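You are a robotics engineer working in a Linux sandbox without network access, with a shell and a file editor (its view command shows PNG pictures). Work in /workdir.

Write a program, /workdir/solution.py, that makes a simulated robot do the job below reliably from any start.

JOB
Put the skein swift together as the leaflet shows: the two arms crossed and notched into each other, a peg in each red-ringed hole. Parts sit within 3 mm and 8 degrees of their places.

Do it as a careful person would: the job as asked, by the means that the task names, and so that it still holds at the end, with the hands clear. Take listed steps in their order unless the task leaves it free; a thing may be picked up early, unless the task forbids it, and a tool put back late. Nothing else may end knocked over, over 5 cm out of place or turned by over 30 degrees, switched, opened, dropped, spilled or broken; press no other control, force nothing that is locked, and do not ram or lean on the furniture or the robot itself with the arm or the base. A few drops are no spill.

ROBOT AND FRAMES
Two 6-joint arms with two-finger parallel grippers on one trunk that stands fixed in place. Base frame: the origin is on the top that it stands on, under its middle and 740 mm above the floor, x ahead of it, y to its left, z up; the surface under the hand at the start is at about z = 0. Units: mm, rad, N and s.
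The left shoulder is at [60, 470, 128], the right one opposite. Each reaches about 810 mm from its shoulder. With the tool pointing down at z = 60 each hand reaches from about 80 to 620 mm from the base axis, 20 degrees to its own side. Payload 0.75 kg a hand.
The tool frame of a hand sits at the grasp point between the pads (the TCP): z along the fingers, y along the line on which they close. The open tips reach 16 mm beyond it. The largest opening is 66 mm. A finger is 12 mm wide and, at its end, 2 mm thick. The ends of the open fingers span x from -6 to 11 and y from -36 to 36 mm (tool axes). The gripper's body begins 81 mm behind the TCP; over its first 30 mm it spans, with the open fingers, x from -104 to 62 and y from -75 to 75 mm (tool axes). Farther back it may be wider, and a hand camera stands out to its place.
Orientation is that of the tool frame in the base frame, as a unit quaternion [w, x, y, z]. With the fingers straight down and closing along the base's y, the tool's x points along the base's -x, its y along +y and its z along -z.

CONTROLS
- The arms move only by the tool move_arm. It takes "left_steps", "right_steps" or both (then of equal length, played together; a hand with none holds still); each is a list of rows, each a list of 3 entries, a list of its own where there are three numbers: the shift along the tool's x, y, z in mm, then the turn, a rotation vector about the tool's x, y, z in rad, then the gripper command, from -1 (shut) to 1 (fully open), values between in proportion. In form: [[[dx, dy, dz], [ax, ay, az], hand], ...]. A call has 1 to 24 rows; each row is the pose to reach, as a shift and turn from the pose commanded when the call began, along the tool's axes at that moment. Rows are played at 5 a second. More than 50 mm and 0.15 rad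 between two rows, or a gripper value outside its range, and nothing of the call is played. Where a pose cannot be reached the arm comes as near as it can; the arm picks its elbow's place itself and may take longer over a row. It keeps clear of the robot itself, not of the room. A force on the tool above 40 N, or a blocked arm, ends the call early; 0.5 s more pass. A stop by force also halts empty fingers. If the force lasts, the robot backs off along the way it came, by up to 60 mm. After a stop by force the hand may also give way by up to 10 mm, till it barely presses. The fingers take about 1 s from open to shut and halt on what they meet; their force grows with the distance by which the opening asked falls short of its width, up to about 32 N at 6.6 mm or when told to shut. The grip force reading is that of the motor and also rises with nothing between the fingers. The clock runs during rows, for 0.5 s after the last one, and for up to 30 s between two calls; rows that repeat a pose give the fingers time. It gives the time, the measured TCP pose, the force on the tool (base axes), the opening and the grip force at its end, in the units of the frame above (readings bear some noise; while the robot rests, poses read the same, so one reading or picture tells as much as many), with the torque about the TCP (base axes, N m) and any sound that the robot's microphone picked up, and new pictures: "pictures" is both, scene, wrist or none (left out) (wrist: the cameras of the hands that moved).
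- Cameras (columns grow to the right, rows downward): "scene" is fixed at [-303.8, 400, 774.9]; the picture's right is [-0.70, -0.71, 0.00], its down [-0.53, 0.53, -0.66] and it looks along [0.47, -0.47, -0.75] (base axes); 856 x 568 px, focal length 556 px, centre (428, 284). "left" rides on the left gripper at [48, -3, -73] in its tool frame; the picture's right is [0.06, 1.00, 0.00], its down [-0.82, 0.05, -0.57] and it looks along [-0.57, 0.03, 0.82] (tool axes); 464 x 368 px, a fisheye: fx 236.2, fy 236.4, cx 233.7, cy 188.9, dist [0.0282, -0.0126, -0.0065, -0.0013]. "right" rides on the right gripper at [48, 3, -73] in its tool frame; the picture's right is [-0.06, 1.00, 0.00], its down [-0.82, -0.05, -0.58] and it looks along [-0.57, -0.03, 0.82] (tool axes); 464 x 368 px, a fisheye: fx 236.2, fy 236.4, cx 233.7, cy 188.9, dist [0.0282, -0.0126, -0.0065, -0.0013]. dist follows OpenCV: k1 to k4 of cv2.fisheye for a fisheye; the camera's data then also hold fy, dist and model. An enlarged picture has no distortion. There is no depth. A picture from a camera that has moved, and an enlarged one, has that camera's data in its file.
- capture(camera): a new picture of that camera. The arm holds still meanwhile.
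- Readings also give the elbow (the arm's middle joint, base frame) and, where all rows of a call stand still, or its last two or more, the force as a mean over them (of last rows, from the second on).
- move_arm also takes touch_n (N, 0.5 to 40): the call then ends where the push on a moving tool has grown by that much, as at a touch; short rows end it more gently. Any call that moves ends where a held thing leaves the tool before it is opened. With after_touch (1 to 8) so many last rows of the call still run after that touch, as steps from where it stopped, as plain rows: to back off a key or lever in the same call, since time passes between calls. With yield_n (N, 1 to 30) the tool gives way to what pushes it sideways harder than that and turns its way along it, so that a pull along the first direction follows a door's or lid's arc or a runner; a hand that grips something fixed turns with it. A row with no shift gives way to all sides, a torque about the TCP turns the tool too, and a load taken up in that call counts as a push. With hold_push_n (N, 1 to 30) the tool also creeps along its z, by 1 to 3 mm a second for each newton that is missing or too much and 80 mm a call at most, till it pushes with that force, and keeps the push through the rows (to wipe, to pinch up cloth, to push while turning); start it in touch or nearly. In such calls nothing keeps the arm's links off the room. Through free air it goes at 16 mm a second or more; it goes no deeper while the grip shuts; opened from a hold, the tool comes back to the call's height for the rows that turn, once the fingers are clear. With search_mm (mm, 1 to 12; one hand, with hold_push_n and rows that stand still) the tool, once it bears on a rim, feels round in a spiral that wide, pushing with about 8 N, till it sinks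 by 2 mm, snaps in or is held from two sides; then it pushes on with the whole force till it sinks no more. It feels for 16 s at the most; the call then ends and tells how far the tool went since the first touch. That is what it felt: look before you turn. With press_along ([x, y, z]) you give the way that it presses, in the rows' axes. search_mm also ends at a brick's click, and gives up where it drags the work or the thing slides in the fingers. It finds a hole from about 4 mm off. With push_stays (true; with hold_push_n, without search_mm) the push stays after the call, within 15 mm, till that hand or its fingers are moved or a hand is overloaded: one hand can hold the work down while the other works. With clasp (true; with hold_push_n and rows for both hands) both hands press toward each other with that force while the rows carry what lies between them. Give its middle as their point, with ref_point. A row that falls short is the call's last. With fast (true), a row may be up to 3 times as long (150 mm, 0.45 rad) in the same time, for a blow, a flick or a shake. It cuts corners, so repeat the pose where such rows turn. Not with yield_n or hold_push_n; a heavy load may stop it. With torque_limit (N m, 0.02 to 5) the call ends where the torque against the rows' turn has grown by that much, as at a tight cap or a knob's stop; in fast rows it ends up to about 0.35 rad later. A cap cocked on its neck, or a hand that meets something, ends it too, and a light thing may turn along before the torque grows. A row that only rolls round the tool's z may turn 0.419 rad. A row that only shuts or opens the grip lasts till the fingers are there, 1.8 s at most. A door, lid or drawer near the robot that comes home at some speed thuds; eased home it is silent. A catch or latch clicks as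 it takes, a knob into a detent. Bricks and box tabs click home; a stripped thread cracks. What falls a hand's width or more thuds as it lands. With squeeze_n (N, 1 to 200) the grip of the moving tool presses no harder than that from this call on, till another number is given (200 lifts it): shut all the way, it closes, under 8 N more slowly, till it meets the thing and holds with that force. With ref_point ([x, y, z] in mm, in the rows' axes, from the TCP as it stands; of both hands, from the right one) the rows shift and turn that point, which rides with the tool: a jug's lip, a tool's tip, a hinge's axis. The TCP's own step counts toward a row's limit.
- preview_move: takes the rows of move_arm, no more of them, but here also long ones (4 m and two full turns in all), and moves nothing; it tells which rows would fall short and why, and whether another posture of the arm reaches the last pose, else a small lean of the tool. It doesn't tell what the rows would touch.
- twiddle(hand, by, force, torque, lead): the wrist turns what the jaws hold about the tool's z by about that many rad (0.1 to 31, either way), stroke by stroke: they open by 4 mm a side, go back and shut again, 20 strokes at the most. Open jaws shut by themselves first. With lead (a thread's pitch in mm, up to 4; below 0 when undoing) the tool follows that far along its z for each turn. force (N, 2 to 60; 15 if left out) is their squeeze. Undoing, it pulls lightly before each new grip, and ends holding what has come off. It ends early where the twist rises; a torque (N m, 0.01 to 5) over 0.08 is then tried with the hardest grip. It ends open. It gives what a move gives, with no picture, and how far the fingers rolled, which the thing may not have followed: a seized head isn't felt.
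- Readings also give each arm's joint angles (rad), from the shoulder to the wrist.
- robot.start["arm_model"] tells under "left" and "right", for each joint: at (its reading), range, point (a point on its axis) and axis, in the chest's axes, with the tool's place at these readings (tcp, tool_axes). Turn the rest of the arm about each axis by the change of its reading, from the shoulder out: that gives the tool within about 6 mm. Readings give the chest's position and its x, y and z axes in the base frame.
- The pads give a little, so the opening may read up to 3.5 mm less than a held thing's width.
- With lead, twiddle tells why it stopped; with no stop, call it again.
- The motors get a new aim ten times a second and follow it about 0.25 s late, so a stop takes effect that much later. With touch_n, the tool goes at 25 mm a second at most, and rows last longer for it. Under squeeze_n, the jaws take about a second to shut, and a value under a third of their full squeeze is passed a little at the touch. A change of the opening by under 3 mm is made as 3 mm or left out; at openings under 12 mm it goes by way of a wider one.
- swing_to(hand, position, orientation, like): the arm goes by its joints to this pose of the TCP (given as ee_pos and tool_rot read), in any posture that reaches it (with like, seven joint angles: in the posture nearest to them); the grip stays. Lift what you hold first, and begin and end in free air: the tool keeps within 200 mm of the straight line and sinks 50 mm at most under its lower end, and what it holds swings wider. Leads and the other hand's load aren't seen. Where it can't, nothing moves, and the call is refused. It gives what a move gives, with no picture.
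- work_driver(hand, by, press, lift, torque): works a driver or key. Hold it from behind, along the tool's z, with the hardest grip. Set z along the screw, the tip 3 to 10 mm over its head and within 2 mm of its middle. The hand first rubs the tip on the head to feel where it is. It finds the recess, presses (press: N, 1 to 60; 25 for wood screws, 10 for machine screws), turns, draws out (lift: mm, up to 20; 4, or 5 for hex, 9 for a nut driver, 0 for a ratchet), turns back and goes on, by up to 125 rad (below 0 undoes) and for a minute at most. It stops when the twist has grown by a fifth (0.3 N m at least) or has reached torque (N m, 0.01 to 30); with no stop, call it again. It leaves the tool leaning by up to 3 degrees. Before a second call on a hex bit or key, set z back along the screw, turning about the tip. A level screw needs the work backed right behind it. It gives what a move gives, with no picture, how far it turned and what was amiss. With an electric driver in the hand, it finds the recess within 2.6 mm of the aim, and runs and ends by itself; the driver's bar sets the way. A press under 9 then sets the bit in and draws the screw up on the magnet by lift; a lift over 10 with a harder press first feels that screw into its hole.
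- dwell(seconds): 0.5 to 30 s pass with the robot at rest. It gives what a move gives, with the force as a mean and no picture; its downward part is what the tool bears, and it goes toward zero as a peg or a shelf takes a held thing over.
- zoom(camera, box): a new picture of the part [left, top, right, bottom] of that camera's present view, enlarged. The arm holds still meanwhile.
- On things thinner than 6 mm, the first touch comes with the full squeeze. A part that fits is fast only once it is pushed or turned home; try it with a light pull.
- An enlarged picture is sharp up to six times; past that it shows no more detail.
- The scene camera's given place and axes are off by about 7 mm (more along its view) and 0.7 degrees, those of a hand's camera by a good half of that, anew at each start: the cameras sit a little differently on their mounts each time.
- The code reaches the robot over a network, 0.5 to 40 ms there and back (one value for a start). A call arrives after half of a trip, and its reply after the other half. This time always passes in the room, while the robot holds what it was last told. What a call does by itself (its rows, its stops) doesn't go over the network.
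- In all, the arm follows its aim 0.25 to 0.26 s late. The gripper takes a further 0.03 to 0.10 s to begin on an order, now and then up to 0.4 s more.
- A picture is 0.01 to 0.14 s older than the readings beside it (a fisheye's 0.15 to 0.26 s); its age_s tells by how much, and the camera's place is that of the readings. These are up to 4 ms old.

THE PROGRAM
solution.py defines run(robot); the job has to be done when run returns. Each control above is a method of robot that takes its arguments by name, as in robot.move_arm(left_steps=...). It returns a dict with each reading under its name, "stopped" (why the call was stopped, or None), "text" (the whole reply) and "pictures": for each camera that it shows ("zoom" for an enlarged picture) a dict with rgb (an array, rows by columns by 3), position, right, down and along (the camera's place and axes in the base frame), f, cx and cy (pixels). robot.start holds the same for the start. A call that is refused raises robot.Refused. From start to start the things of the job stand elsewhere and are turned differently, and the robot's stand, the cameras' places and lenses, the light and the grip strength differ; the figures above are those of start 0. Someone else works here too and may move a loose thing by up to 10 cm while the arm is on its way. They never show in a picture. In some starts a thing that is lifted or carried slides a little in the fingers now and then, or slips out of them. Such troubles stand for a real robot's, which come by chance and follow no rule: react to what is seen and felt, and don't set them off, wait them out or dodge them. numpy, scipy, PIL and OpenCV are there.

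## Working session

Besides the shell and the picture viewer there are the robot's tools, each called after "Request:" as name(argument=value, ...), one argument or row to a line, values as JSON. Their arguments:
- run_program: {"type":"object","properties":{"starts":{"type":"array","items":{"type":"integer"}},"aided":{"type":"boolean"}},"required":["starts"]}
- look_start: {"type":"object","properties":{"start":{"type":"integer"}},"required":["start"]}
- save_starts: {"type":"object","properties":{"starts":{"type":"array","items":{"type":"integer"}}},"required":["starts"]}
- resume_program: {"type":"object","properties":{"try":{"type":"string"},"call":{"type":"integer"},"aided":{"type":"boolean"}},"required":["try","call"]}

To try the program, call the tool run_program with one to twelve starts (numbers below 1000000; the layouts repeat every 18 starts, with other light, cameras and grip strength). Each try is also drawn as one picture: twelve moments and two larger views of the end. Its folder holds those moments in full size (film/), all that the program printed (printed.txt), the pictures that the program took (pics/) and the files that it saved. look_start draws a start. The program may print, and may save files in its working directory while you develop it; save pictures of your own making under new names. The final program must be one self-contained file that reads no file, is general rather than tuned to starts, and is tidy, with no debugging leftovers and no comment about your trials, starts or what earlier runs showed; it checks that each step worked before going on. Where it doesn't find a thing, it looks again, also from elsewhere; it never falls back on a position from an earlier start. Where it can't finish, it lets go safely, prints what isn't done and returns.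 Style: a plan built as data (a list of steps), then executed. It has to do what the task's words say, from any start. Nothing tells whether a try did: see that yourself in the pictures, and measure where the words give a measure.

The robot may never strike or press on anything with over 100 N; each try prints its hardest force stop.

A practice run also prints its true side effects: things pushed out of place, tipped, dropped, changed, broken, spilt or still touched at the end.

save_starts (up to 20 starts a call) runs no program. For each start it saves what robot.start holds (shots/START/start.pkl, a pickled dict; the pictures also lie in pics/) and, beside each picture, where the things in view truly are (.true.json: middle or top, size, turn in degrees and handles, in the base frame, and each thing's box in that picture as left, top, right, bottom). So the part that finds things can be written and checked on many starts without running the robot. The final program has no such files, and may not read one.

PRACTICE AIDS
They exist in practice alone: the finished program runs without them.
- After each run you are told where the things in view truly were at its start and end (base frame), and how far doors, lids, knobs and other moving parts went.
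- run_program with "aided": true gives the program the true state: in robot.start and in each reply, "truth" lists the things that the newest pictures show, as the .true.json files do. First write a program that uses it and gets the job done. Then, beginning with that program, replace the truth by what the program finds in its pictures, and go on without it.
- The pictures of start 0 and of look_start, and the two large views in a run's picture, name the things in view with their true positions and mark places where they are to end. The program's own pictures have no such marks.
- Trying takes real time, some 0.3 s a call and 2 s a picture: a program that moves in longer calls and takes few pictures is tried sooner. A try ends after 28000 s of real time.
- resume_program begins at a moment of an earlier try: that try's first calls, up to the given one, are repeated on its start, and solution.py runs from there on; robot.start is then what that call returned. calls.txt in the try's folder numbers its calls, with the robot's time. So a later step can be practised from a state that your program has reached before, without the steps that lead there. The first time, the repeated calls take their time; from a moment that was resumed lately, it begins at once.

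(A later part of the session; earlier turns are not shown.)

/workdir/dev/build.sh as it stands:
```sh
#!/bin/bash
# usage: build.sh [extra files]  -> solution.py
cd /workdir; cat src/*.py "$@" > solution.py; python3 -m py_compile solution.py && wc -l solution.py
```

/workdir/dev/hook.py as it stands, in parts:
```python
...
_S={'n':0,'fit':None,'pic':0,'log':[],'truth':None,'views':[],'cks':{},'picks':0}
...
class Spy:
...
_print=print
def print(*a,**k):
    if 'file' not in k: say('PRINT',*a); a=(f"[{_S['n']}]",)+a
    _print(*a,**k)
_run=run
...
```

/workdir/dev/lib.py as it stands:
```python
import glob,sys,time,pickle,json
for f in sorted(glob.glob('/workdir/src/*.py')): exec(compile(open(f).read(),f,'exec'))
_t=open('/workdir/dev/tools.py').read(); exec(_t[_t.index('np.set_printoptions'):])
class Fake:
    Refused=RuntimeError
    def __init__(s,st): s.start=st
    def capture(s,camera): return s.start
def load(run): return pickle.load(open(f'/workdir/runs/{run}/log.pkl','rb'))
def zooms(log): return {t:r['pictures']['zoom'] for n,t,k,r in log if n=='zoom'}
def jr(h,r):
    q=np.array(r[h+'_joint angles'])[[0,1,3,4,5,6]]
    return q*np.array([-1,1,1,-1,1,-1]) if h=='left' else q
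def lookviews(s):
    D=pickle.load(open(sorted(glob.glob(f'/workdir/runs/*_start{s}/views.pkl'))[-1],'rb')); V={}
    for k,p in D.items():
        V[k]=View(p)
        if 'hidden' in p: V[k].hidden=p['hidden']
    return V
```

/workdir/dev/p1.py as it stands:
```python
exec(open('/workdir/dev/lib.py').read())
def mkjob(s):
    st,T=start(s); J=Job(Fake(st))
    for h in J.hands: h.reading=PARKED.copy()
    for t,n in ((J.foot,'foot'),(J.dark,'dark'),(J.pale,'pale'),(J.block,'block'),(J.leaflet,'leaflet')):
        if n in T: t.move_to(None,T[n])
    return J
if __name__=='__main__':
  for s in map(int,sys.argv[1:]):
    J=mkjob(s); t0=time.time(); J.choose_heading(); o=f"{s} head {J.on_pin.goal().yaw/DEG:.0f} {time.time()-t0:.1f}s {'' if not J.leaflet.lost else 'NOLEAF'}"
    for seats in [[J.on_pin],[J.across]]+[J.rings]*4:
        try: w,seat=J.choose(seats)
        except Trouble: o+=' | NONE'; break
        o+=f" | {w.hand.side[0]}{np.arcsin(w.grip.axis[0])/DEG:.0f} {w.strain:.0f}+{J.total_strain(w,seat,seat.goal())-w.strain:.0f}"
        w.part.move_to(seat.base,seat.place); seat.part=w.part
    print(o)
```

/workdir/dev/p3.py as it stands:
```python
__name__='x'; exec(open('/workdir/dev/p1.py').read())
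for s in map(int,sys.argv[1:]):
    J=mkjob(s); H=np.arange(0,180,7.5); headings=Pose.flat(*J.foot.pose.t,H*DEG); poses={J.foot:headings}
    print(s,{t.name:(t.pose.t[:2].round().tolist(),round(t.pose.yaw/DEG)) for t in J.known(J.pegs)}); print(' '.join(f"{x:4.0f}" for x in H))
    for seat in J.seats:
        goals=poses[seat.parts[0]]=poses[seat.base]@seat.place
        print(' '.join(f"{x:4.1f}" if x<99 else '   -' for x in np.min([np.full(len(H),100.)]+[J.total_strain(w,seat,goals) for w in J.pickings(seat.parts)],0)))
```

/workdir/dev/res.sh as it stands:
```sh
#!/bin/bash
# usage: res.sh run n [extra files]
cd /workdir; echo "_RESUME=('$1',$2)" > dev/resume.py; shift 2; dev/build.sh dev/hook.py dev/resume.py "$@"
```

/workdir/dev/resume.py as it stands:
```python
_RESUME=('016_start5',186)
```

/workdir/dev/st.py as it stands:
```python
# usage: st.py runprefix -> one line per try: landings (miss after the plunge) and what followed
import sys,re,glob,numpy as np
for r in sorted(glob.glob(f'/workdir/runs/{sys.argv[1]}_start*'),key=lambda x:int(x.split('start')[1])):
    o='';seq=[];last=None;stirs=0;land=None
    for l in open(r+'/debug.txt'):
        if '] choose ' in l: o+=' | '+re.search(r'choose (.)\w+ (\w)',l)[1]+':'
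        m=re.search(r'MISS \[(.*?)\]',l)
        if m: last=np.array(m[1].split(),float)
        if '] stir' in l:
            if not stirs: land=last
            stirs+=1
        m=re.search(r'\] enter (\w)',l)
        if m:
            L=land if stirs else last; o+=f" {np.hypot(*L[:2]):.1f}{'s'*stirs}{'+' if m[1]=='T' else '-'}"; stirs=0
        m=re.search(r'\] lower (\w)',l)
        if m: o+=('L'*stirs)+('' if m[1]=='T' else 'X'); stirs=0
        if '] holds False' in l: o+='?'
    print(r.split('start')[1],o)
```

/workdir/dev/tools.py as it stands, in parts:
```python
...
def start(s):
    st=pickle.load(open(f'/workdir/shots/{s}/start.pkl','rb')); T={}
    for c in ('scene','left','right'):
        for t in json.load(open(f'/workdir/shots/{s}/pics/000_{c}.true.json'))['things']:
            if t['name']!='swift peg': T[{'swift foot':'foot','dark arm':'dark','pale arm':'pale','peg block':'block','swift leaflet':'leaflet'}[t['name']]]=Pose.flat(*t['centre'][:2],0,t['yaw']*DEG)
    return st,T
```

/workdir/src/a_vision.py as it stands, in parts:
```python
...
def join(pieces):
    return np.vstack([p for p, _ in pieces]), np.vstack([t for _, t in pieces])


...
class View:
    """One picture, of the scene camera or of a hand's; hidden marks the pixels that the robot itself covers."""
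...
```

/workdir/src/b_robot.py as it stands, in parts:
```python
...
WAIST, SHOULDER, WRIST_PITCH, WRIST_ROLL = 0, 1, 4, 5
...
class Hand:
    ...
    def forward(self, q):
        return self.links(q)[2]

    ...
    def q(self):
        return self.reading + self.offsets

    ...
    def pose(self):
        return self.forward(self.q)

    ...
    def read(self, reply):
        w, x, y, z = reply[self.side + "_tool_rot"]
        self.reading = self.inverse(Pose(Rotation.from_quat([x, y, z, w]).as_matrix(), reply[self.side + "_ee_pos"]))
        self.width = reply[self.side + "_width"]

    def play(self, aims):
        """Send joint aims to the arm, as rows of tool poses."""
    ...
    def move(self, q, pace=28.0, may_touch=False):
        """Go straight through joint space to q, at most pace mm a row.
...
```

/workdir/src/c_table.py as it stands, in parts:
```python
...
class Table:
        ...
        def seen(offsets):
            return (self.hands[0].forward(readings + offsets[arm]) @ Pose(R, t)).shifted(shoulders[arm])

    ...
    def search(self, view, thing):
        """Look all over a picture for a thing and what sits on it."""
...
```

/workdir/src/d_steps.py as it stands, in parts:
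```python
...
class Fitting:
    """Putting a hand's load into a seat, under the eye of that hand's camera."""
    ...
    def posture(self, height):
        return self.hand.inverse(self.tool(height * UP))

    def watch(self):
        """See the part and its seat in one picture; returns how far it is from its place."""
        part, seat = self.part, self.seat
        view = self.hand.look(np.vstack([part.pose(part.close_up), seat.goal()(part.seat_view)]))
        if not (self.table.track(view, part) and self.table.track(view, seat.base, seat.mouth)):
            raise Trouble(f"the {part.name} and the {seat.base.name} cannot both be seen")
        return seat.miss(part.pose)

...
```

```bash
cd /workdir && cp -r src bak/src_2045 && cat runs/018_start5/printed.txt | head -60; python3 dev/st.py 016
```

```text
[204] lag0 [-2.9 -0.4 -0.8 12.2 -5.7 -2.8]
[205] 4 [0. 2.] -> [0. 0. 0. 0. 0. 0.]
[206] 4 [0. 4.] -> [0. 0. 0. 0. 0. 0.]
[207] 4 [0. 6.] -> [-0.3 -0.3  4.4  0.1 -4.2 -0.3]
[208] 4 [0. 8.] -> [ 0.6  2.7  4.3 -6.2  2.6  1.9]
[209] 4 [ 0. 10.] -> [ 0.6  2.7  4.3 -6.2  2.6  1.9]
[210] 4 [ 0. 12.] -> [ 0.6  2.7  4.3 -6.2  2.6  1.9]
[211] 4 [ 0. 14.] -> [-0.2  2.3  4.6 -4.7  7.1  0.6]
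[212] 4 [ 0. 12.] -> [-0.2  2.3  4.6 -4.7  7.1  0.6]
[213] 4 [ 0. 10.] -> [ 0.5  1.6  6.  -6.8  7.6  2.1]
[214] 4 [0. 8.] -> [ 0.5  1.6  6.  -6.8  7.6  2.1]
[215] 4 [0. 6.] -> [-0.5  1.5  6.4 -3.9  3.5 -1.8]
[216] 4 [0. 4.] -> [-0.6  2.3  5.  -4.2  4.   0. ]
[217] 4 [0. 2.] -> [-0.6  2.3  5.  -4.2  4.   0. ]
[218] 4 [0. 0.] -> [-0.7  3.2  3.3 -2.9 -0.9 -3.3]
[219] 4 [ 0. -2.] -> [-0.7  3.2  3.3 -2.9 -0.9 -3.3]
[220] 4 [ 0. -4.] -> [-0.6  4.4  4.6 -3.3 -3.6 -1.2]
[221] 4 [ 0. -6.] -> [ 0.3  3.5  5.6 -4.8 -8.   0.3]
[222] 0 [ 1. -6.] -> [ 0.3  3.5  5.6 -4.8 -8.   0.3]
[223] 0 [ 2. -6.] -> [ 0.3  3.5  5.6 -4.8 -8.   0.3]
[224] 0 [ 3. -6.] -> [ 0.3  3.5  5.6 -4.8 -8.   0.3]
[225] 0 [ 4. -6.] -> [ 2.7  3.9  5.4 -5.8 -8.2  2.9]
[226] 0 [ 5. -6.] -> [ 2.7  3.9  5.4 -5.8 -8.2  2.9]
[227] 0 [ 6. -6.] -> [ 3.4  4.9  1.6 -6.1 -8.3  5.6]
[228] 0 [ 7. -6.] -> [ 3.7  4.8  2.  -3.1 -8.3  4.8]
[229] 0 [ 6. -6.] -> [ 4.   4.7  2.2 -3.2 -8.4  5.1]
[230] 0 [ 5. -6.] -> [ 4.   4.7  2.2 -3.2 -8.4  5.1]
[231] 0 [ 4. -6.] -> [ 4.   4.7  2.2 -3.2 -8.4  5.1]
[232] 0 [ 3. -6.] -> [ 4.   4.7  2.2 -3.2 -8.4  5.1]
[233] 0 [ 2. -6.] -> [ 4.   4.7  2.2 -3.2 -8.4  5.1]
[234] 0 [ 1. -6.] -> [ 4.6  4.9  1.9 -6.3 -8.4  5.1]
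[235] 0 [ 0. -6.] -> [ 3.7  4.6  2.3 -4.5 -7.   3.5]
[236] 0 [-1. -6.] -> [-0.7  5.6 -0.2 -4.4 -4.3 -0.9]
[237] 0 [-2. -6.] -> [-1.4  5.7 -0.3 -4.  -4.3 -1.7]
2  | l: 1.9ss+ | r: 0.9+ | l: 1.9- 3.0- 2.1- 1.5s+ | l: 0.7+ | l: 3.0- 0.6s+ | l: 0.9s+
5  | l: 0.9+ | l: 1.2s+ | r: 1.8- 1.1+ | r: 1.2+ | r: 2.2- 2.9- 1.6- 3.8- | r: 1.1ss+ | r: 0.7+
6  | r: 1.7ss+ | r: | r: | r: 0.4+ | l: 3.1- 3.0- 0.6+ | l: 2.6- 2.8- 0.9s+ | l: 1.1s+ | l: 0.5s+
7  | l: 0.9+ | l: 0.4s+ | r: 0.7s+ | r: 0.6s+ | r: 0.7+ | r: 0.9+
8  | l: | l: | l: 1.5s+ | l: | l: 0.1s+ | r: 0.3+ | r: 0.9+ | r: 1.5s+ | r: 0.8s+
10  | l: 1.8ss+ | l: 0.8+ | r: 0.7+ | r: 1.8- 1.4s+ | r: | r: 2.4- 0.5+ | r: | r: | r: | r: | r: | r: | r: | r: | r: | r: | r: | r:
11  | l: | l: | l: 0.8+ | l: 0.6+ | r: 0.9+ | r: 0.6+ | r: 0.9+ | r: 1.2+
12  | l: 0.9+ | l: 1.3+ | r: 1.5ss+ | r: 0.8+ | r: 0.5+ | r: 1.0+
13  | r:
16  | r: 0.7+ | r: 0.9s+ | l: 1.0+ | l: 2.7- 3.2- 0.9+ | l: | l: | l: | l: | l: | l: | l: | l: | l: | l: | l: | l:
17 
```

```bash
cd /workdir && cat dev/e8.py; tail -n 45 runs/017_start5/printed.txt | cut -c1-200; tail -n 12 runs/018_start5/calls.txt | cut -c1-300
```

```text
def _exp(self):
    hand=self.hand; rng=np.random.default_rng(1); J=[WAIST,WRIST_PITCH]
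    hand.move(self.posture(self.seat.entry+30),12.0); hand.move(self.posture(self.seat.entry+22),6.0)
    tip=self.part.place(self.seat.mate); q0=hand.q.copy()
    P=lambda q: hand.forward(q)(tip)
    lev=np.array([np.linalg.norm(P(q0+1e-3*e)-P(q0))*1e3 for e in np.eye(6)]); print('levers',lev,'lags',hand.lags*1e3)
    def pattern(kind,c):
        if kind=='side': w=np.array([[-1,-1]]*2+[[-.6,-.6],[-.3,-.3],[-.1,-.1],[0,0],[0,0]])*(2*DEAD_BAND[J]+3/lev[J])
        if kind=='spiral': a=np.arange(14)*np.pi/3; w=np.c_[np.cos(a),np.sin(a)]*np.r_[np.linspace(1,0.25,12),0,0][:,None]*(DEAD_BAND[J]+2.5/lev[J])
        if kind=='zig': w=np.array([1,1,-.8,-.8,.6,.6,-.45,-.45,.3,.3,0,0])[:,None]*(DEAD_BAND[J]+2.5/lev[J])
        A=np.tile(hand.aim,(len(w),1)); A[:,J]=c+w; hand.play(A)
    for kind in ('side','spiral','zig','move'):
        c0=(q0-hand.offsets+hand.lags.mean(0))[J]; E=[]; D=[]
        for i in range(8):
            d=rng.uniform(-2,2,2)/lev[J]; q=hand.q; q[J]=q0[J]+d
            if kind=='move': hand.move(q,3.0)
            else: pattern(kind,c0+d)
            E.append((P(hand.q)-P(q))[:2])
            if i%3==1:
                q=hand.q; q[SHOULDER]+=8/lev[1]; hand.move(q,3.0,may_touch=True); q[SHOULDER]=hand.q[SHOULDER]; D.append((P(hand.q)-P(q))[:2])
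                hand.move(self.posture(self.seat.entry+30),6.0); hand.move(self.posture(self.seat.entry+22),6.0)
        E=np.array(E); print(kind,'mean',E.mean(0),'sd',E.std(0).round(2).tolist(),'seq',np.linalg.norm(np.diff(E,axis=0),axis=1),'drift',np.array(D).round(1).tolist())
    raise SystemExit
Fitting.run=_exp
def run(robot):
    try: _run(Spy(robot))
    except SystemExit: pass
[206] levers [514.4 516.  473.1 254.1 272.7  31.8] lags [[ -3.5 -12.1  -9.7   9.3  -6.   -6.1]
 [  2.3  -1.3   5.1  18.9   2.6   2.7]]
[223] side mean [ 0.2 -0.6] sd [0.67, 1.57] seq [4.8 1.3 0.4 1.3 2.9 1.6 2.7] drift [[-1.5, -0.9], [-0.4, -1.9], [-1.0, -0.6]]
[240] spiral mean [1.  0.1] sd [1.29, 1.32] seq [5.8 0.8 0.7 1.  1.6 1.3 1.2] drift [[0.2, 0.3], [-0.3, -0.1], [0.5, -0.3]]
[257] zig mean [ 0.3 -0.1] sd [0.73, 0.71] seq [1.4 2.5 2.3 1.4 0.7 0.6 0.7] drift [[-0.1, 1.5], [0.4, 1.0], [-0.3, -0.3]]
[274] move mean [0.3 0.1] sd [0.61, 0.62] seq [1.1 0.7 0.8 1.9 1.7 2.  0.9] drift [[-1.6, 0.4], [-0.3, -1.8], [0.6, -0.2]]
226 318.1 s move_arm
227 319.1 s move_arm
228 320.0 s move_arm
229 320.9 s move_arm
230 321.8 s move_arm
231 322.7 s move_arm
232 323.6 s move_arm
233 324.6 s move_arm
234 325.5 s move_arm
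235 326.4 s move_arm
236 327.3 s move_arm
237 328.2 s move_arm
```

```bash
cd /workdir && cat > dev/n1.py <<'EOF'
exec(open('/workdir/dev/lib.py').read())
import io
log,views=load(sys.argv[1]); st,cks=pickle.load(open(f'/workdir/runs/{sys.argv[1]}/ck.pkl','rb'))
def _loads(b,robot):
    class U(pickle.Unpickler):
        def persistent_load(s,p): return globals()[p[1]] if p[0]=='cls' else robot if p[0]=='robot' else View(robot.start['pictures'][p[1]])
        def find_class(s,m,n): return globals()[n] if n in globals() and not m.startswith('numpy') else super().find_class(m,n)
    return U(io.BytesIO(b)).load()
R=Fake(st); seen=set(); D=[];E=[]
for n,name,tn,vR,vt,b in views:
    if n in seen: continue
    seen.add(n); J=_loads(b,R); kind,k,r=log[n-1]
    if k.get('camera') not in('left','right'): continue
    side=k['camera']; h=J.hands[side=='right']; cam=h.reading.copy()
    m=n-2
    while log[m][0]!='move_arm': m-=1
    r0=log[m][2]; h.read(r0); ee=h.reading.copy(); j=jr(side,r0)
    if len(D)<2: print(r0[side+'_ee_pos'],r0[side+'_tool_rot'],r0[side+'_joint angles'], list(r.keys()), cam, j)
    D.append(np.r_[(ee-cam)*1e3,h.forward(ee).t-h.forward(cam).t]); E.append(np.r_[(j-cam)*1e3,side=='left'])
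D=np.array(D);E=np.array(E); np.set_printoptions(precision=2)
print(len(D),'ee-cam',D.mean(0),D.std(0))
for s in (0,1): print(s,'joint-cam',E[E[:,6]==s].mean(0),E[E[:,6]==s].std(0))
EOF
python3 dev/n1.py 016_start5
```

```text
[178.2, 221.0, 355.2] [-0.022, 0.535, 0.844, 0.018] [1.133, -0.157, 0.0, 1.312, -0.007, 2.042, 0.0] ['stopped', 'text', 'taken'] [-1.13 -0.16  1.31  0.01  2.04  0.  ] [-1.13 -0.16  1.31  0.01  2.04 -0.  ]
[175.2, -219.2, 357.6] [-0.019, -0.534, 0.845, -0.02] [1.15, -0.152, 0.0, 1.299, -0.014, 2.051, 0.016] ['stopped', 'text', 'taken'] [ 1.15 -0.15  1.3  -0.01  2.05  0.02] [ 1.15 -0.15  1.3  -0.01  2.05  0.02]
117 ee-cam [ 0.44 -0.14  0.11 -0.21  0.59  0.48 -0.07 -0.1  -0.02] [0.84 0.84 1.27 1.87 1.73 1.89 0.24 0.21 0.16]
0 joint-cam [ 0.4   1.4  -1.29 -0.79  1.65 -0.08  0.  ] [0.7  0.57 0.73 1.23 1.04 1.18 0.  ]
1 joint-cam [-0.87  1.67 -1.06  1.6  -1.03 -1.5   1.  ] [0.9  0.64 0.93 2.53 1.15 2.11 0.  ]
```

```bash
cd /workdir && python3 - <<'EOF'
import re,numpy as np
for r in (2,5,6,10,16):
    L=open(f'runs/016_start{r}/debug.txt').read().splitlines()
    seq=[];out=[]
    for l in L:
        if '] choose ' in l: out.append(f'--- {r} '+l[:60]); seq=[]
        m=re.search(r'MISS \[(.*?)\]',l)
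        if m: seq.append('('+','.join(m[1].split())+')')
        if '] move' in l: seq.append('m')
        if '] stir' in l: seq.append('S')
        m=re.search(r'\] enter (\w)',l)
        if m: out.append(' '.join(seq[-13:])+' '+m[1]); seq=[]
    blocks='\n'.join(out).split('--- ')
    for b in blocks:
        if ' F\n' in b+'\n': print(b.strip())
EOF
```

```text
2 [120] choose left peg 1 seat 5 pick 0.5 total 0.5 lean 22 0.
(2.,0.8,27.5) m (1.2,0.2,20.) m m m m (0.5,-2.,16.6) m m m m (-1.8,0.6,14.) F
m (0.7,1.3,17.2) m m m m (2.6,-0.9,16.4) m m m m m (2.8,-1.,14.3) F
m (5.1,-0.9,23.5) m (1.3,-1.,19.2) m m m (-0.6,-0.2,17.9) m (-0.9,1.9,14.) F
m (-0.3,2.,22.7) m (-0.9,0.4,19.2) m m (0.3,-2.4,19.6) m (0.2,-1.5,13.8) S (0.3,1.2,5.3) T
2 [230] choose left peg 2 seat 3 pick 0.7 total 0.7 lean 31 0.
m (1.7,0.4,18.8) m m m m (1.6,-0.6,18.4) m m m m m (2.7,1.2,13.7) F
(1.3,-0.3,17.) m m m m (-1.6,-2.5,18.7) m m m m (0.6,0.2,11.7) S (0.4,0.8,5.5) T
5 [95] choose right peg 2 seat 2 pick 0.1 total 0.1 lean 22 0.
m (0.3,0.6,19.1) m m m m (0.7,1.1,16.4) m m m m m (0.5,1.7,14.2) F
m (1.1,0.5,19.2) m (0.,1.2,19.2) m m m m (-0.4,-0.9,18.7) m m (-0.1,-1.1,8.1) T
5 [186] choose right peg 3 seat 3 pick 0.5 total 0.7 lean 22 0
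m (0.1,-0.1,18.1) m m m m (0.6,2.2,18.7) m m m m m (0.8,-2.,13.3) F
(-0.6,-0.3,19.1) m (1.4,0.8,14.8) m m m (-0.1,2.2,15.5) m m m m m (-0.2,2.9,13.4) F
m (1.7,4.4,24.) m (1.4,1.6,20.2) m m m m (1.4,1.9,21.1) m m m (-0.4,1.6,13.1) F
m (0.2,2.6,29.) m (1.1,0.4,20.9) m m (0.7,-0.9,19.8) m (-0.9,-3.7,13.3) F
6 [120] choose left peg 1 seat 4 pick 0.3 total 0.3 lean 22 0.
m (-0.5,3.3,17.5) m m m m (-1.,-0.6,16.3) m m m m m (-1.5,-2.7,13.8) F
m (0.5,-0.9,16.1) m m m m (0.3,0.7,17.) m m m m m (2.7,1.3,13.9) F
m (2.9,0.7,24.9) m (0.3,0.1,20.3) m m (-1.3,0.1,20.) m m (-0.4,0.4,7.4) T
6 [188] choose left peg 2 seat 2 pick 0.3 total 0.4 lean 22 0.
m (1.5,0.5,21.) m m m m (1.,-0.4,20.6) m m m m m (2.6,-0.1,13.4) F
m (3.,1.8,20.9) m (-1.8,0.3,20.3) m m m m (-1.7,-1.3,20.9) m m m (-1.5,-2.4,13.5) F
m (-1.9,-0.3,23.2) m (-0.2,0.1,20.) m (-0.3,0.8,11.3) S (0.2,0.5,6.2) T
10 [132] choose right peg 2 seat 3 pick 0.0 total 0.0 lean 22 0
(-0.,0.8,28.1) m (2.3,1.1,20.8) m m m m (-0.5,0.7,19.4) m m m m (-0.6,1.7,13.6) F
m (-1.4,0.6,19.8) m (-0.8,-0.7,18.1) m (0.7,-0.1,18.4) m (1.4,-0.3,12.7) S (-0.1,-0.8,6.7) T
10 [185] choose right peg 4 seat 2 pick 0.2 total 0.6 lean 22 0
m (-0.5,2.1,22.6) m m m m (2.1,1.9,19.1) m m m m m (0.5,2.3,13.4) F
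m (-1.3,1.8,19.2) m (-1.,1.9,13.4) m m (-1.,-1.4,13.1) m m m m (-0.5,-0.,7.) T
16 [133] choose left peg 1 seat 3 pick 0.0 total 0.2 lean 22 0.
m m m (0.1,2.3,27.5) m (0.3,1.1,20.4) m m m m (-0.,-0.2,15.3) m (0.7,-2.6,13.8) F
m (0.9,-1.8,15.6) m (0.6,-1.4,17.3) m m m (-0.4,1.1,17.) m (-2.1,2.4,13.6) F
m (-2.1,3.5,21.9) m (0.9,0.4,19.4) m (1.2,-0.,19.3) m m (-0.,0.9,5.6) T
```

```bash
cd /workdir && cat > dev/e10.py <<'EOF'


def _exp(self):
    hand=self.hand; rng=np.random.default_rng(1); J=[WAIST,WRIST_PITCH]
    hand.move(self.posture(self.seat.entry+30),12.0); hand.move(self.posture(self.seat.entry+22),6.0)
    self.watch(); m0=self.watch()
    tip=self.part.place(self.seat.mate); q0=hand.q.copy(); a0=hand.aim.copy(); r0=hand.reading.copy(); p0=hand.pose(tip)
    def show(tag):
        e=hand.pose(tip)-p0; r=_S['log'][-1][2]; jj=np.array(r[hand.side+'_joint angles'])[[0,1,3,4,5,6]]
        if not hasattr(show,'j'): show.j=jj
        m=self.watch()
        _print(((hand.aim-a0)*1e3)[J].round().astype(int),'joints',((jj-show.j)*1e3).round().astype(int),'ee',e,'cam',hand.pose(tip)-p0,'seen',m-m0)
    for j in (4,0):
        for d in ([0,0,2,4,6,8,10,12,14,12,10,8,6,4,2,0,-2,-4,-6] if j==4 else [1,2,3,4,5,6,7,6,5,4,3,2,1,0,-1,-2]):
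            A=hand.aim.copy(); A[j]=a0[j]+d*1e-3; hand.play(np.tile(A,(2,1))); show(j)
    raise SystemExit
Fitting.run=_exp
def run(robot):
    try: _run(Spy(robot))
    except SystemExit: pass
EOF
dev/res.sh 016_start5 186 dev/e10.py
```

```text
1719 solution.py
```

Request:
resume_program(
  try="016_start5",
  call=186,
)

```text
start 5: the program ran to its end; ended at 339 s after 92 calls; force stops 0; side effects: sw peg2 is still touched; picture: runs/019_start5/film.png
truly, at the start (base frame, mm): swift foot middle [166.0, -55.0, 38.0], turned -107.0 degrees; dark arm middle [257.0, 132.0, 10.0], turned -4.0 degrees; pale arm middle [202.0, 267.0, 10.0], turned -11.0 degrees; swift peg middle [49.0, -201.0, 54.0], turned -119.0 degrees; swift peg middle [110.0, -234.0, 54.0], turned -119.0 degrees; swift peg middle [20.0, -253.0, 54.0], turned -119.0 degrees; swift peg middle [82.0, -287.0, 54.0], turned -119.0 degrees; swift leaflet middle [412.0, -163.0, 133.0], turned -103.0 degrees; peg block middle [65.0, -244.0, 12.0], turned -119.0 degrees
truly, at the end (base frame, mm): swift foot middle [166.0, -55.0, 38.0], turned -107.0 degrees; dark arm middle [166.0, -55.0, 52.0], turned 30.0 degrees; pale arm middle [166.0, -55.0, 52.0], turned 120.0 degrees; swift peg middle [225.0, -154.0, 91.0], turned -150.0 degrees; swift peg middle [66.0, -112.0, 92.0], turned -107.0 degrees; swift peg middle [265.0, 4.0, 123.0], turned 166.0 degrees; swift peg middle [82.0, -287.0, 54.0], turned -119.0 degrees; swift leaflet middle [412.0, -163.0, 133.0], turned -103.0 degrees; peg block middle [65.0, -244.0, 12.0], turned -119.0 degrees
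am [-1.7 -4.4 -5.2] seen [-1.4 -4.7 -5.2]
[ 0 10] joints [ 1  0 12 -6  3  7] ee [-1.9 -4.7 -5.2] cam [-1.7 -4.4 -5.2] seen [-1.4 -4.7 -5.1]
[0 8] joints [ 1  0 12 -6  3  7] ee [-2.3 -4.5 -5.2] cam [-2.1 -4.3 -5.2] seen [-1.7 -4.5 -5.2]
[0 6] joints [ 1  4 12 -6  3  7] ee [-2.4 -4.6 -6.5] cam [-2.1 -4.8 -6.2] seen [-1.8 -4.7 -6.5]
[0 4] joints [ 1  4 12 -3  3 -3] ee [-2.5 -4.4 -6.6] cam [-2.1 -4.4 -6.3] seen [-1.9 -4.6 -6.5]
[0 2] joints [ 1  4 12 -3  3 -3] ee [-2.5 -4.4 -6.6] cam [-2.1 -4.4 -6.3] seen [-1.9 -4.6 -6.5]
[0 0] joints [ 1  4 12 -3  3 -3] ee [-2.5 -4.4 -6.6] cam [-2.1 -4.4 -6.3] seen [-1.9 -4.6 -6.6]
[ 0 -2] joints [ 1  4 10  0  1  2] ee [-2.8 -2.8 -5.4] cam [-2.4 -2.7 -5.6] seen [-2.2 -2.9 -5.4]
[ 0 -4] joints [ 1  4 10  0  1  2] ee [-2.8 -2.8 -5.4] cam [-2.4 -2.7 -5.6] seen [-2.2 -2.9 -5.4]
[ 0 -6] joints [ 1  4 10 -3 -6  2] ee [-1.5 -1.5 -5.1] cam [-1.2 -1.4 -4.9] seen [-0.7 -1.7 -4.8]
[ 1 -6] joints [ 1  4 10 -3 -6  2] ee [-1.5 -1.5 -5.1] cam [-1.2 -1.4 -4.9] seen [-0.7 -1.7 -4.8]
[ 2 -6] joints [ 1  4 10 -3 -7  2] ee [-1.3 -1.2 -5.1] cam [-0.9 -1.  -4.8] seen [-0.4 -1.4 -4.7]
[ 3 -6] joints [ 1  4 10 -3 -7  2] ee [-1.3 -1.2 -5.1] cam [-0.9 -1.  -4.8] seen [-0.4 -1.5 -4.6]
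[ 4 -6] joints [ 5  4 10 -3 -7  2] ee [-2.3 -0.4 -4.8] cam [-2.2 -0.3 -4.8] seen [-1.6 -0.6 -4.6]
[ 5 -6] joints [ 5  4 10 -3 -7  2] ee [-2.3 -0.4 -4.8] cam [-2.2 -0.3 -4.8] seen [-1.7 -0.5 -4.7]
[ 6 -6] joints [ 5  4 10 -3 -7  2] ee [-3.  -0.4 -4.7] cam [-2.7 -0.  -4.8] seen [-2.  -0.4 -4.6]
[ 7 -6] joints [ 7  4 10 -3 -7  2] ee [-3.7  0.1 -4.8] cam [-3.2  0.3 -4.5] seen [-3.1 -0.3 -3.7]
[ 6 -6] joints [ 7  4 10 -3 -7  2] ee [-3.7  0.1 -4.8] cam [-3.2  0.3 -4.5] seen [-3.1 -0.2 -4.1]
[ 5 -6] joints [ 7  4 10 -3 -7  2] ee [-3.7  0.1 -4.7] cam [-3.2  0.3 -4.4] seen [-3.  -0.1 -4.4]
[ 4 -6] joints [ 7  4  8 -3 -7  0] ee [-3.7  0.4 -4.6] cam [-3.1  0.5 -4.3] seen [-2.9  0.2 -4.2]
[ 3 -6] joints [ 5  4  8 -3 -7 -2] ee [-3.2  0.3 -4.6] cam [-2.8  0.3 -4.3] seen [-2.5 -0.  -4.2]
[ 2 -6] joints [ 5  4  8 -1 -7 -2] ee [-2.9 -0.2 -4.5] cam [-2.4  0.2 -4.5] seen [-2.  -0.2 -4.2]
[ 1 -6] joints [ 3  4  8 -1 -7 -3] ee [-2.4 -0.4 -4.5] cam [-2.  -0.  -4.5] seen [-1.6 -0.3 -4.3]
[ 0 -6] joints [  3   4   8  -1 -11   2] ee [-1.8  0.4 -4.5] cam [-1.6  0.6 -4.2] seen [-1.1 -0.1 -4.1]
[-1 -6] joints [  3   4   8  -1 -11   2] ee [-1.8  0.4 -4.5] cam [-1.6  0.6 -4.2] seen [-1.1  0.  -4. ]
[-2 -6] joints [  1   4   8  -1 -11   2] ee [-1.2 -0.  -4.5] cam [-0.9  0.3 -4.5] seen [-0.4 -0.3 -4.1]
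```

```bash
cd /workdir && head -12 runs/019_start5/printed.txt
```

```text
[0 0] joints [0 0 0 0 0 0] ee [-0.3 -0.1 -0.1] cam [0. 0. 0.] seen [ 0. -0.  0.]
[0 0] joints [0 0 0 0 0 0] ee [-0.3 -0.1 -0.1] cam [ 0. -0. -0.] seen [ 0.1 -0.   0. ]
[0 2] joints [0 0 0 0 0 0] ee [-0.3 -0.1 -0.1] cam [ 0. -0. -0.] seen [ 0.  -0.   0.1]
[0 4] joints [ 0  0  8  0 -6  0] ee [-0.8 -1.1 -2.7] cam [-0.5 -1.  -2.8] seen [-0.4 -1.1 -2.6]
[0 6] joints [ 0  0  8  0 -6  0] ee [-0.9 -1.2 -2.7] cam [-0.5 -1.  -2.8] seen [-0.5 -1.2 -2.7]
[0 8] joints [ 0  0 10  0 -6  2] ee [-0.8 -1.8 -3.6] cam [-0.9 -1.6 -3.7] seen [-0.7 -1.8 -3.5]
[ 0 10] joints [ 1  0 10 -6  3  5] ee [-1.4 -4.3 -4.4] cam [-1.1 -4.  -4.3] seen [-0.9 -4.2 -4.3]
[ 0 12] joints [ 1  0 10 -6  3  7] ee [-1.7 -4.2 -4.4] cam [-1.4 -3.9 -4.3] seen [-1.2 -4.1 -4.3]
[ 0 14] joints [ 1  0 12 -6  3  7] ee [-1.9 -4.7 -5.2] cam [-1.7 -4.4 -5.2] seen [-1.4 -4.7 -5.2]
[ 0 12] joints [ 1  0 12 -6  3  7] ee [-1.9 -4.7 -5.2] cam [-1.7 -4.4 -5.2] seen [-1.4 -4.7 -5.2]
[ 0 10] joints [ 1  0 12 -6  3  7] ee [-1.9 -4.7 -5.2] cam [-1.7 -4.4 -5.2] seen [-1.4 -4.7 -5.1]
[0 8] joints [ 1  0 12 -6  3  7] ee [-2.3 -4.5 -5.2] cam [-2.1 -4.3 -5.2] seen [-1.7 -4.5 -5.2]
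```

```bash
cd /workdir && python3 dev/p3.py 13 17 2 6 16; python3 dev/p1.py $(seq 0 17)
```

```text
13 {'foot': ([413.0, 12.0], 65), 'dark arm': ([320.0, -216.0], 177), 'pale arm': ([381.0, -354.0], 161), 'peg block': ([438.0, 195.0], 94), 'leaflet': ([184.0, 86.0], 91)}
   0    8   15   22   30   38   45   52   60   68   75   82   90   98  105  112  120  128  135  142  150  158  165  172
   -    -    -    -    -  4.7  2.6  2.5    -    -    -    -    -    -  7.2  2.3  3.6    -    -    -    -    -    -    -
   -    -  7.9  2.1  3.4    -    -    -    -    -    -    -    -    -    -    -    -  4.6  2.5  2.5    -    -    -    -
 0.5  0.7  0.6  0.6  0.7  0.6  0.6  1.3  1.9  2.5  3.7  5.6 10.1    -    -    -    -    -    -  8.9  6.3  4.8  3.8  3.0
 2.3  2.0  1.4  0.7  0.5  0.4  0.3  0.3  0.2  0.2  0.1  0.2  1.3  1.1  0.1  0.0  0.0  0.0  0.1  0.1  0.3  0.3  0.4  0.5
10.1    -    -    -    -    -    -  8.9  6.3  4.8  3.8  3.0  2.3  2.0  1.4  0.7  0.5  0.4  0.3  0.3  0.2  0.2  0.1  0.2
 1.3  1.1  0.1  0.0  0.0  0.0  0.1  0.1  0.3  0.3  0.4  0.5  0.5  0.7  0.6  0.6  0.7  0.6  0.6  1.3  1.9  2.5  3.7  5.6
17 {'foot': ([434.0, 39.0], 114), 'dark arm': ([441.0, -215.0], -162), 'pale arm': ([424.0, -327.0], -174), 'peg block': ([394.0, 231.0], 97), 'leaflet': ([185.0, 91.0], 83)}
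   0    8   15   22   30   38   45   52   60   68   75   82   90   98  105  112  120  128  135  142  150  158  165  172
 9.0  6.2  3.7  2.2  1.8  1.8  4.7    -  6.8  2.1  2.5    -    -    -  8.9    -    -    -    -    -    -    -    -    -
   -    -  9.1    -    -    -    -    -    -    -    -    -  8.5  5.8  3.4  1.8  1.5  1.5  4.4    -  6.5  1.8  2.4    -
 0.1  0.2  0.2  0.3  0.3  0.4  0.4  0.6  1.5  1.7  3.0  6.2  8.4  9.4 11.2    -    -    -    - 11.3  7.9  4.9  3.1  2.4
 1.9  1.7  1.3  0.7  0.5  0.4  0.4  0.3  0.3  0.2  0.2  0.1  0.1  0.1  0.1  0.1  0.0  0.0  0.0  0.0  0.0  0.1  0.1  0.1
 8.4  9.4 11.2    -    -    -    - 11.3  7.9  4.9  3.1  2.4  1.9  1.7  1.3  0.7  0.5  0.4  0.4  0.3  0.3  0.2  0.2  0.1
 0.1  0.1  0.1  0.1  0.0  0.0  0.0  0.0  0.0  0.1  0.1  0.1  0.1  0.2  0.2  0.3  0.3  0.4  0.4  0.6  1.5  1.7  3.0  6.2
2 {'foot': ([77.0, 156.0], 90), 'dark arm': ([122.0, -100.0], -171), 'pale arm': ([53.0, -248.0], 166), 'peg block': ([190.0, 341.0], 112)}
   0    8   15   22   30   38   45   52   60   68   75   82   90   98  105  112  120  128  135  142  150  158  165  172
 5.5  5.5  5.4  5.4  5.4 10.9    -    -    -    -    -    - 10.7  5.3  1.5  1.4  1.5  1.8  2.6  4.3  5.4  5.4  5.4  5.4
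10.8  5.5  1.4  1.4  1.3  1.6  2.4  4.0    -    -    -    -    -    -    -    -    -    -    -    -    -    -    -    -
 0.4  0.4  0.6  0.8  1.0  1.6  4.4    -    -    -    -  3.9  0.9  0.6  0.4  0.4  0.4  0.4  0.4  0.4  0.4  0.4  0.4  0.4
 0.4  0.4  0.4  0.4  0.4  0.4  0.4  0.4  0.6  0.7  0.8  0.8  0.8  0.8  0.8  0.7  0.7  0.5  0.4  0.4  0.4  0.4  0.4  0.4
 0.9  0.6  0.4  0.4  0.4  0.4  0.4  0.4  0.4  0.4  0.4  0.4  0.4  0.4  0.4  0.4  0.4  0.4  0.4  0.4  0.6  0.7  0.8  0.8
 0.8  0.8  0.8  0.7  0.7  0.5  0.4  0.4  0.4  0.4  0.4  0.4  0.4  0.4  0.6  0.8  1.0  1.6  4.4    -    -    -    -  3.9
6 {'foot': ([161.0, 65.0], 53), 'dark arm': ([85.0, -197.0], -180), 'pale arm': ([83.0, -306.0], -170), 'peg block': ([156.0, 295.0], 114)}
   0    8   15   22   30   38   45   52   60   68   75   82   90   98  105  112  120  128  135  142  150  158  165  172
   -    -    -    -    -    -    -  1.9  0.9  1.2  1.2  1.2  1.7  1.9  1.5  0.9  0.9  0.9  0.9  1.0  1.1  1.4  1.9  3.7
 2.1  1.9  1.6  0.9  0.9  0.9  0.9  0.9  1.0  1.3  1.9  3.7    -    -    -    -    -    -    -  1.9  0.9  1.2    -    -
 2.3  6.7    -    -    -  6.5  2.2  1.1  0.5  0.5  0.5  0.5  0.5  0.5  0.5  0.5  0.5  0.5  0.5  0.4  0.4  0.4  0.3  0.3
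 0.3  0.3  0.3  0.3  0.2  0.3  0.2  0.3  0.3  0.3  0.3  0.2  0.3  0.3  0.3  0.3  0.3  0.3  0.3  0.3  0.2  0.3  0.3  0.3
 0.5  0.5  0.5  0.5  0.5  0.5  0.5  0.4  0.4  0.4  0.3  0.3  0.3  0.3  0.3  0.3  0.2  0.3  0.2  0.3  0.3  0.3  0.3  0.2
 0.3  0.3  0.3  0.3  0.3  0.3  0.3  0.3  0.2  0.3  0.3  0.3  2.3  6.7    -    -    -  6.5  2.2  1.1  0.5  0.5  0.5  0.5
16 {'foot': ([186.0, -46.0], 61), 'dark arm': ([87.0, -194.0], 179), 'pale arm': ([74.0, -308.0], -165), 'peg block': ([178.0, 248.0], 73)}
   0    8   15   22   30   38   45   52   60   68   75   82   90   98  105  112  120  128  135  142  150  158  165  172
   -  7.0  0.5  0.4  0.4  0.4  0.4  0.4  0.4  0.4  0.4  0.4  0.4  0.4  0.4  0.4  0.4  0.4  0.4  4.1    -    -    -    -
 0.8  0.8  0.8  0.7  0.7  0.7  0.7  4.3    -    -    -    -    -  7.3  0.8  0.7  0.7  0.7  0.8  0.8  0.8  0.9  0.9  0.9
 3.5  2.2  0.8  0.8  0.8  0.8  0.9  0.9  1.2  1.3  1.3  1.3  1.4  1.5  1.4  1.5  1.4  1.3  1.3  1.2  1.1  0.9  0.8  0.7
 0.5  0.4  0.3  0.2  0.2  0.1  0.1  0.1  0.0  0.0  0.0  0.0  0.0  0.0  0.0  0.0  0.0  0.0  0.0  0.4  0.7  2.1  3.4  3.5
 1.4  1.5  1.4  1.5  1.4  1.3  1.3  1.2  1.1  0.9  0.8  0.7  0.5  0.4  0.3  0.2  0.2  0.1  0.1  0.1  0.0  0.0  0.0  0.0
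 0.0  0.0  0.0  0.0  0.0  0.0  0.0  0.4  0.7  2.1  3.4  3.5  3.5  2.2  0.8  0.8  0.8  0.8  0.9  0.9  1.2  1.3  1.3  1.3
0 head 135 1.1s  | l-12 0+1 | l-12 0+1 | r22 0+0 | r22 0+0 | r22 0+0 | r22 0+0
1 head 30 0.9s  | l-12 0+1 | l-25 0+1 | r22 0+0 | r22 0+0 | r22 1+0 | r22 1+0
2 head 15 1.0s NOLEAF | l0 5+0 | r-25 0+1 | l22 0+0 | l22 1+0 | l31 1+0 | l22 1+0
3 head 120 1.2s  | l12 0+0 | l0 0+1 | r22 0+0 | r22 1+0 | r22 1+0 | r31 1+0
4 head 130 1.0s  | l-12 0+1 | l-12 0+1 | r22 0+0 | r22 0+0 | r22 0+0 | r22 1+0
5 head 30 1.3s  | l-12 0+1 | l-25 0+1 | r22 0+0 | r22 0+0 | r22 0+0 | r22 1+0
6 head 60 1.0s NOLEAF | r-12 0+1 | r-12 0+1 | l22 0+0 | l22 0+0 | l22 1+0 | l22 1+0
7 head 50 1.6s  | l-12 0+0 | l12 0+0 | r22 0+0 | r22 0+0 | r31 0+0 | r31 0+1
8 head 110 1.2s  | l25 1+1 | l-25 0+6 | r22 0+0 | r22 0+0 | r22 1+0 | r22 1+1
9 head 40 0.9s  | l0 0+0 | l0 0+0 | r22 0+0 | r22 0+0 | r22 0+0 | r40 1+0
10 head 35 1.7s  | l0 0+1 | l12 0+0 | r22 0+0 | r22 0+0 | r31 0+0 | r22 0+1
11 head 130 1.1s  | l-12 0+1 | l-12 0+1 | r22 0+0 | r22 0+0 | r22 0+0 | r22 0+0
12 head 125 1.1s  | l-12 0+1 | l-12 0+1 | r22 0+0 | r22 0+0 | r22 0+0 | r22 1+0
13 head 35 0.6s  | r-25 0+6 | r-25 0+5 | l31 0+0 | l31 0+0 | l31 0+1 | NONE
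14 head 140 0.8s  | l0 0+0 | l-25 0+1 | r22 0+0 | r22 0+0 | r31 1+0 | r40 1+1
15 head 125 1.0s  | l-12 0+1 | l-12 0+1 | r22 0+0 | r22 0+0 | r22 1+0 | r22 1+0
16 head 35 0.9s NOLEAF | r0 0+0 | r-12 0+0 | l22 0+0 | l22 0+0 | l22 0+1 | l40 1+1
17 head 105 0.6s  | r-25 1+8 | r-25 1+3 | l22 0+0 | l22 0+0 | l31 0+1 | l40 2+10
```

View /workdir/shots/13/pics/000_scene.png

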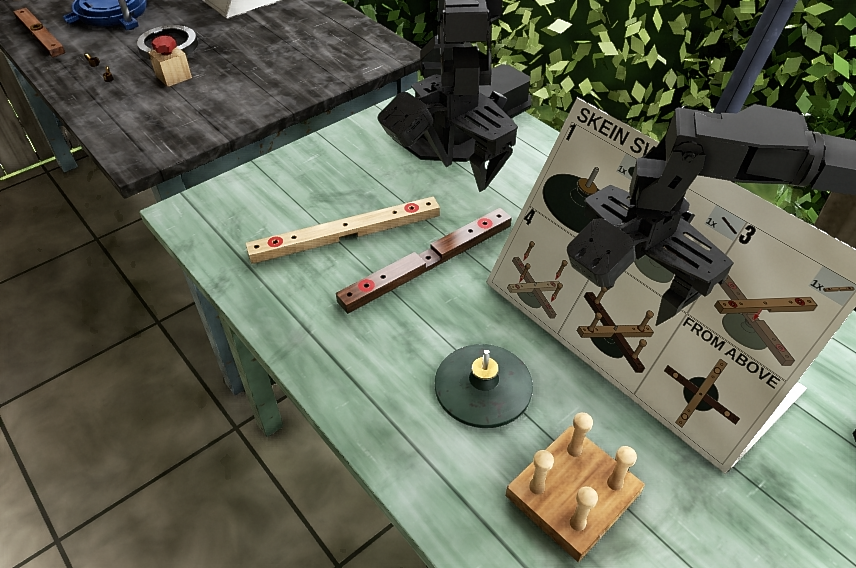

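```bash
cd /workdir && cat dev/tools.py dev/mont.py; ls runs/016_start16/pics | sed -n 150,160p; cat runs/016_start16/printed.txt | cut -c1-150 | head -8; cat runs/016_start10/printed.txt | cut -c1-150 | head -8
```

```text
import sys,time; sys.path[:0]=['/workdir/dev','/workdir/src']
from vis0 import load,zooms,big,least_squares,pickle
from a_vision import *
np.set_printoptions(precision=2,suppress=True,linewidth=170)
def draw(view,items,k=1,label=None):
    im=cv2.resize(view.rgb,None,fx=k,fy=k,interpolation=cv2.INTER_CUBIC)[...,::-1].copy()
    h=cv2.resize(view.hidden,None,fx=k,fy=k,interpolation=cv2.INTER_NEAREST)
    cv2.drawContours(im,cv2.findContours(h,cv2.RETR_LIST,cv2.CHAIN_APPROX_SIMPLE)[0],-1,(255,0,255))
    for shape,pose in items:
        _,px,_=contour(view,shape,pose)
        for u,v in px: cv2.circle(im,(int(((u+.5)*k-.5)*16),int(((v+.5)*k-.5)*16)),10,(255,255,0),-1,cv2.LINE_AA,4)
    if label: cv2.putText(im,label,(4,14),0,0.5,(0,255,255),1)
    return im
def sheet(ims,cols=4,out='/workdir/v/a.png'):
    w=max(i.shape[1] for i in ims); h=max(i.shape[0] for i in ims)
    W=np.zeros((h*((len(ims)+cols-1)//cols),w*min(cols,len(ims)),3),np.uint8)
    for k,i in enumerate(ims): W[k//cols*h:k//cols*h+i.shape[0],k%cols*w:k%cols*w+i.shape[1]]=i
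    cv2.imwrite(out,W)
def darkmask(v,th=20):
    m=(cv2.GaussianBlur(v.lab[...,0],(0,0),1)<th)&(np.hypot(v.lab[...,1],v.lab[...,2])<6); m=cv2.morphologyEx(m.astype(np.uint8),cv2.MORPH_OPEN,np.ones((7,7),np.uint8))
    v.hidden=cv2.dilate(m,np.ones((9,9),np.uint8))
import json
def start(s):
    st=pickle.load(open(f'/workdir/shots/{s}/start.pkl','rb')); T={}
    for c in ('scene','left','right'):
        for t in json.load(open(f'/workdir/shots/{s}/pics/000_{c}.true.json'))['things']:
            if t['name']!='swift peg': T[{'swift foot':'foot','dark arm':'dark','pale arm':'pale','peg block':'block','swift leaflet':'leaflet'}[t['name']]]=Pose.flat(*t['centre'][:2],0,t['yaw']*DEG)
    return st,T
import sys
from PIL import Image
def mont(files,out,cols=3,size=None):
    ims=[Image.open(f).convert('RGB') if isinstance(f,str) else Image.fromarray(f) for f in files]
    if size: ims=[i.resize((size,int(i.height*size/i.width))) for i in ims]
    w=max(i.width for i in ims); h=max(i.height for i in ims)
    W=Image.new('RGB',(w*min(cols,len(ims)),h*((len(ims)+cols-1)//cols)))
    for k,i in enumerate(ims): W.paste(i,((k%cols)*w,(k//cols)*h))
    W.save(out)
if __name__=='__main__': mont(sys.argv[3:],sys.argv[1],int(sys.argv[2]))
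221_zoom.png
223_zoom.json
223_zoom.png
226_zoom.json
226_zoom.png
231_zoom.json
231_zoom.png
235_zoom.json
235_zoom.png
237_zoom.json
237_zoom.png
[198] put peg 3 of 4 in a red-ringed hole: the peg 2 cannot be made out in the fingers
[202] put peg 3 of 4 in a red-ringed hole: the peg 2 cannot be made out in the fingers
[204] put peg 3 of 4 in a red-ringed hole: the peg 2 cannot be made out in the fingers
[206] put peg 3 of 4 in a red-ringed hole: the peg 2 cannot be made out in the fingers
[208] put peg 3 of 4 in a red-ringed hole: the peg 2 cannot be made out in the fingers
[210] put peg 3 of 4 in a red-ringed hole: the peg 2 cannot be made out in the fingers
[212] put peg 3 of 4 in a red-ringed hole: the peg 2 cannot be made out in the fingers
[214] put peg 3 of 4 in a red-ringed hole: the peg 2 cannot be made out in the fingers
[182] put peg 3 of 4 in a red-ringed hole: the peg 3 was lost from sight
[237] put peg 4 of 4 in a red-ringed hole: the peg 3 was lost from sight
[242] put peg 4 of 4 in a red-ringed hole: the peg 3 was lost from sight
[249] put peg 4 of 4 in a red-ringed hole: the peg 3 was lost from sight
[254] put peg 4 of 4 in a red-ringed hole: the peg 3 was lost from sight
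[259] put peg 4 of 4 in a red-ringed hole: the peg 3 was lost from sight
[268] put peg 4 of 4 in a red-ringed hole: the peg 3 was lost from sight
[273] put peg 4 of 4 in a red-ringed hole: the peg 3 was lost from sight
```

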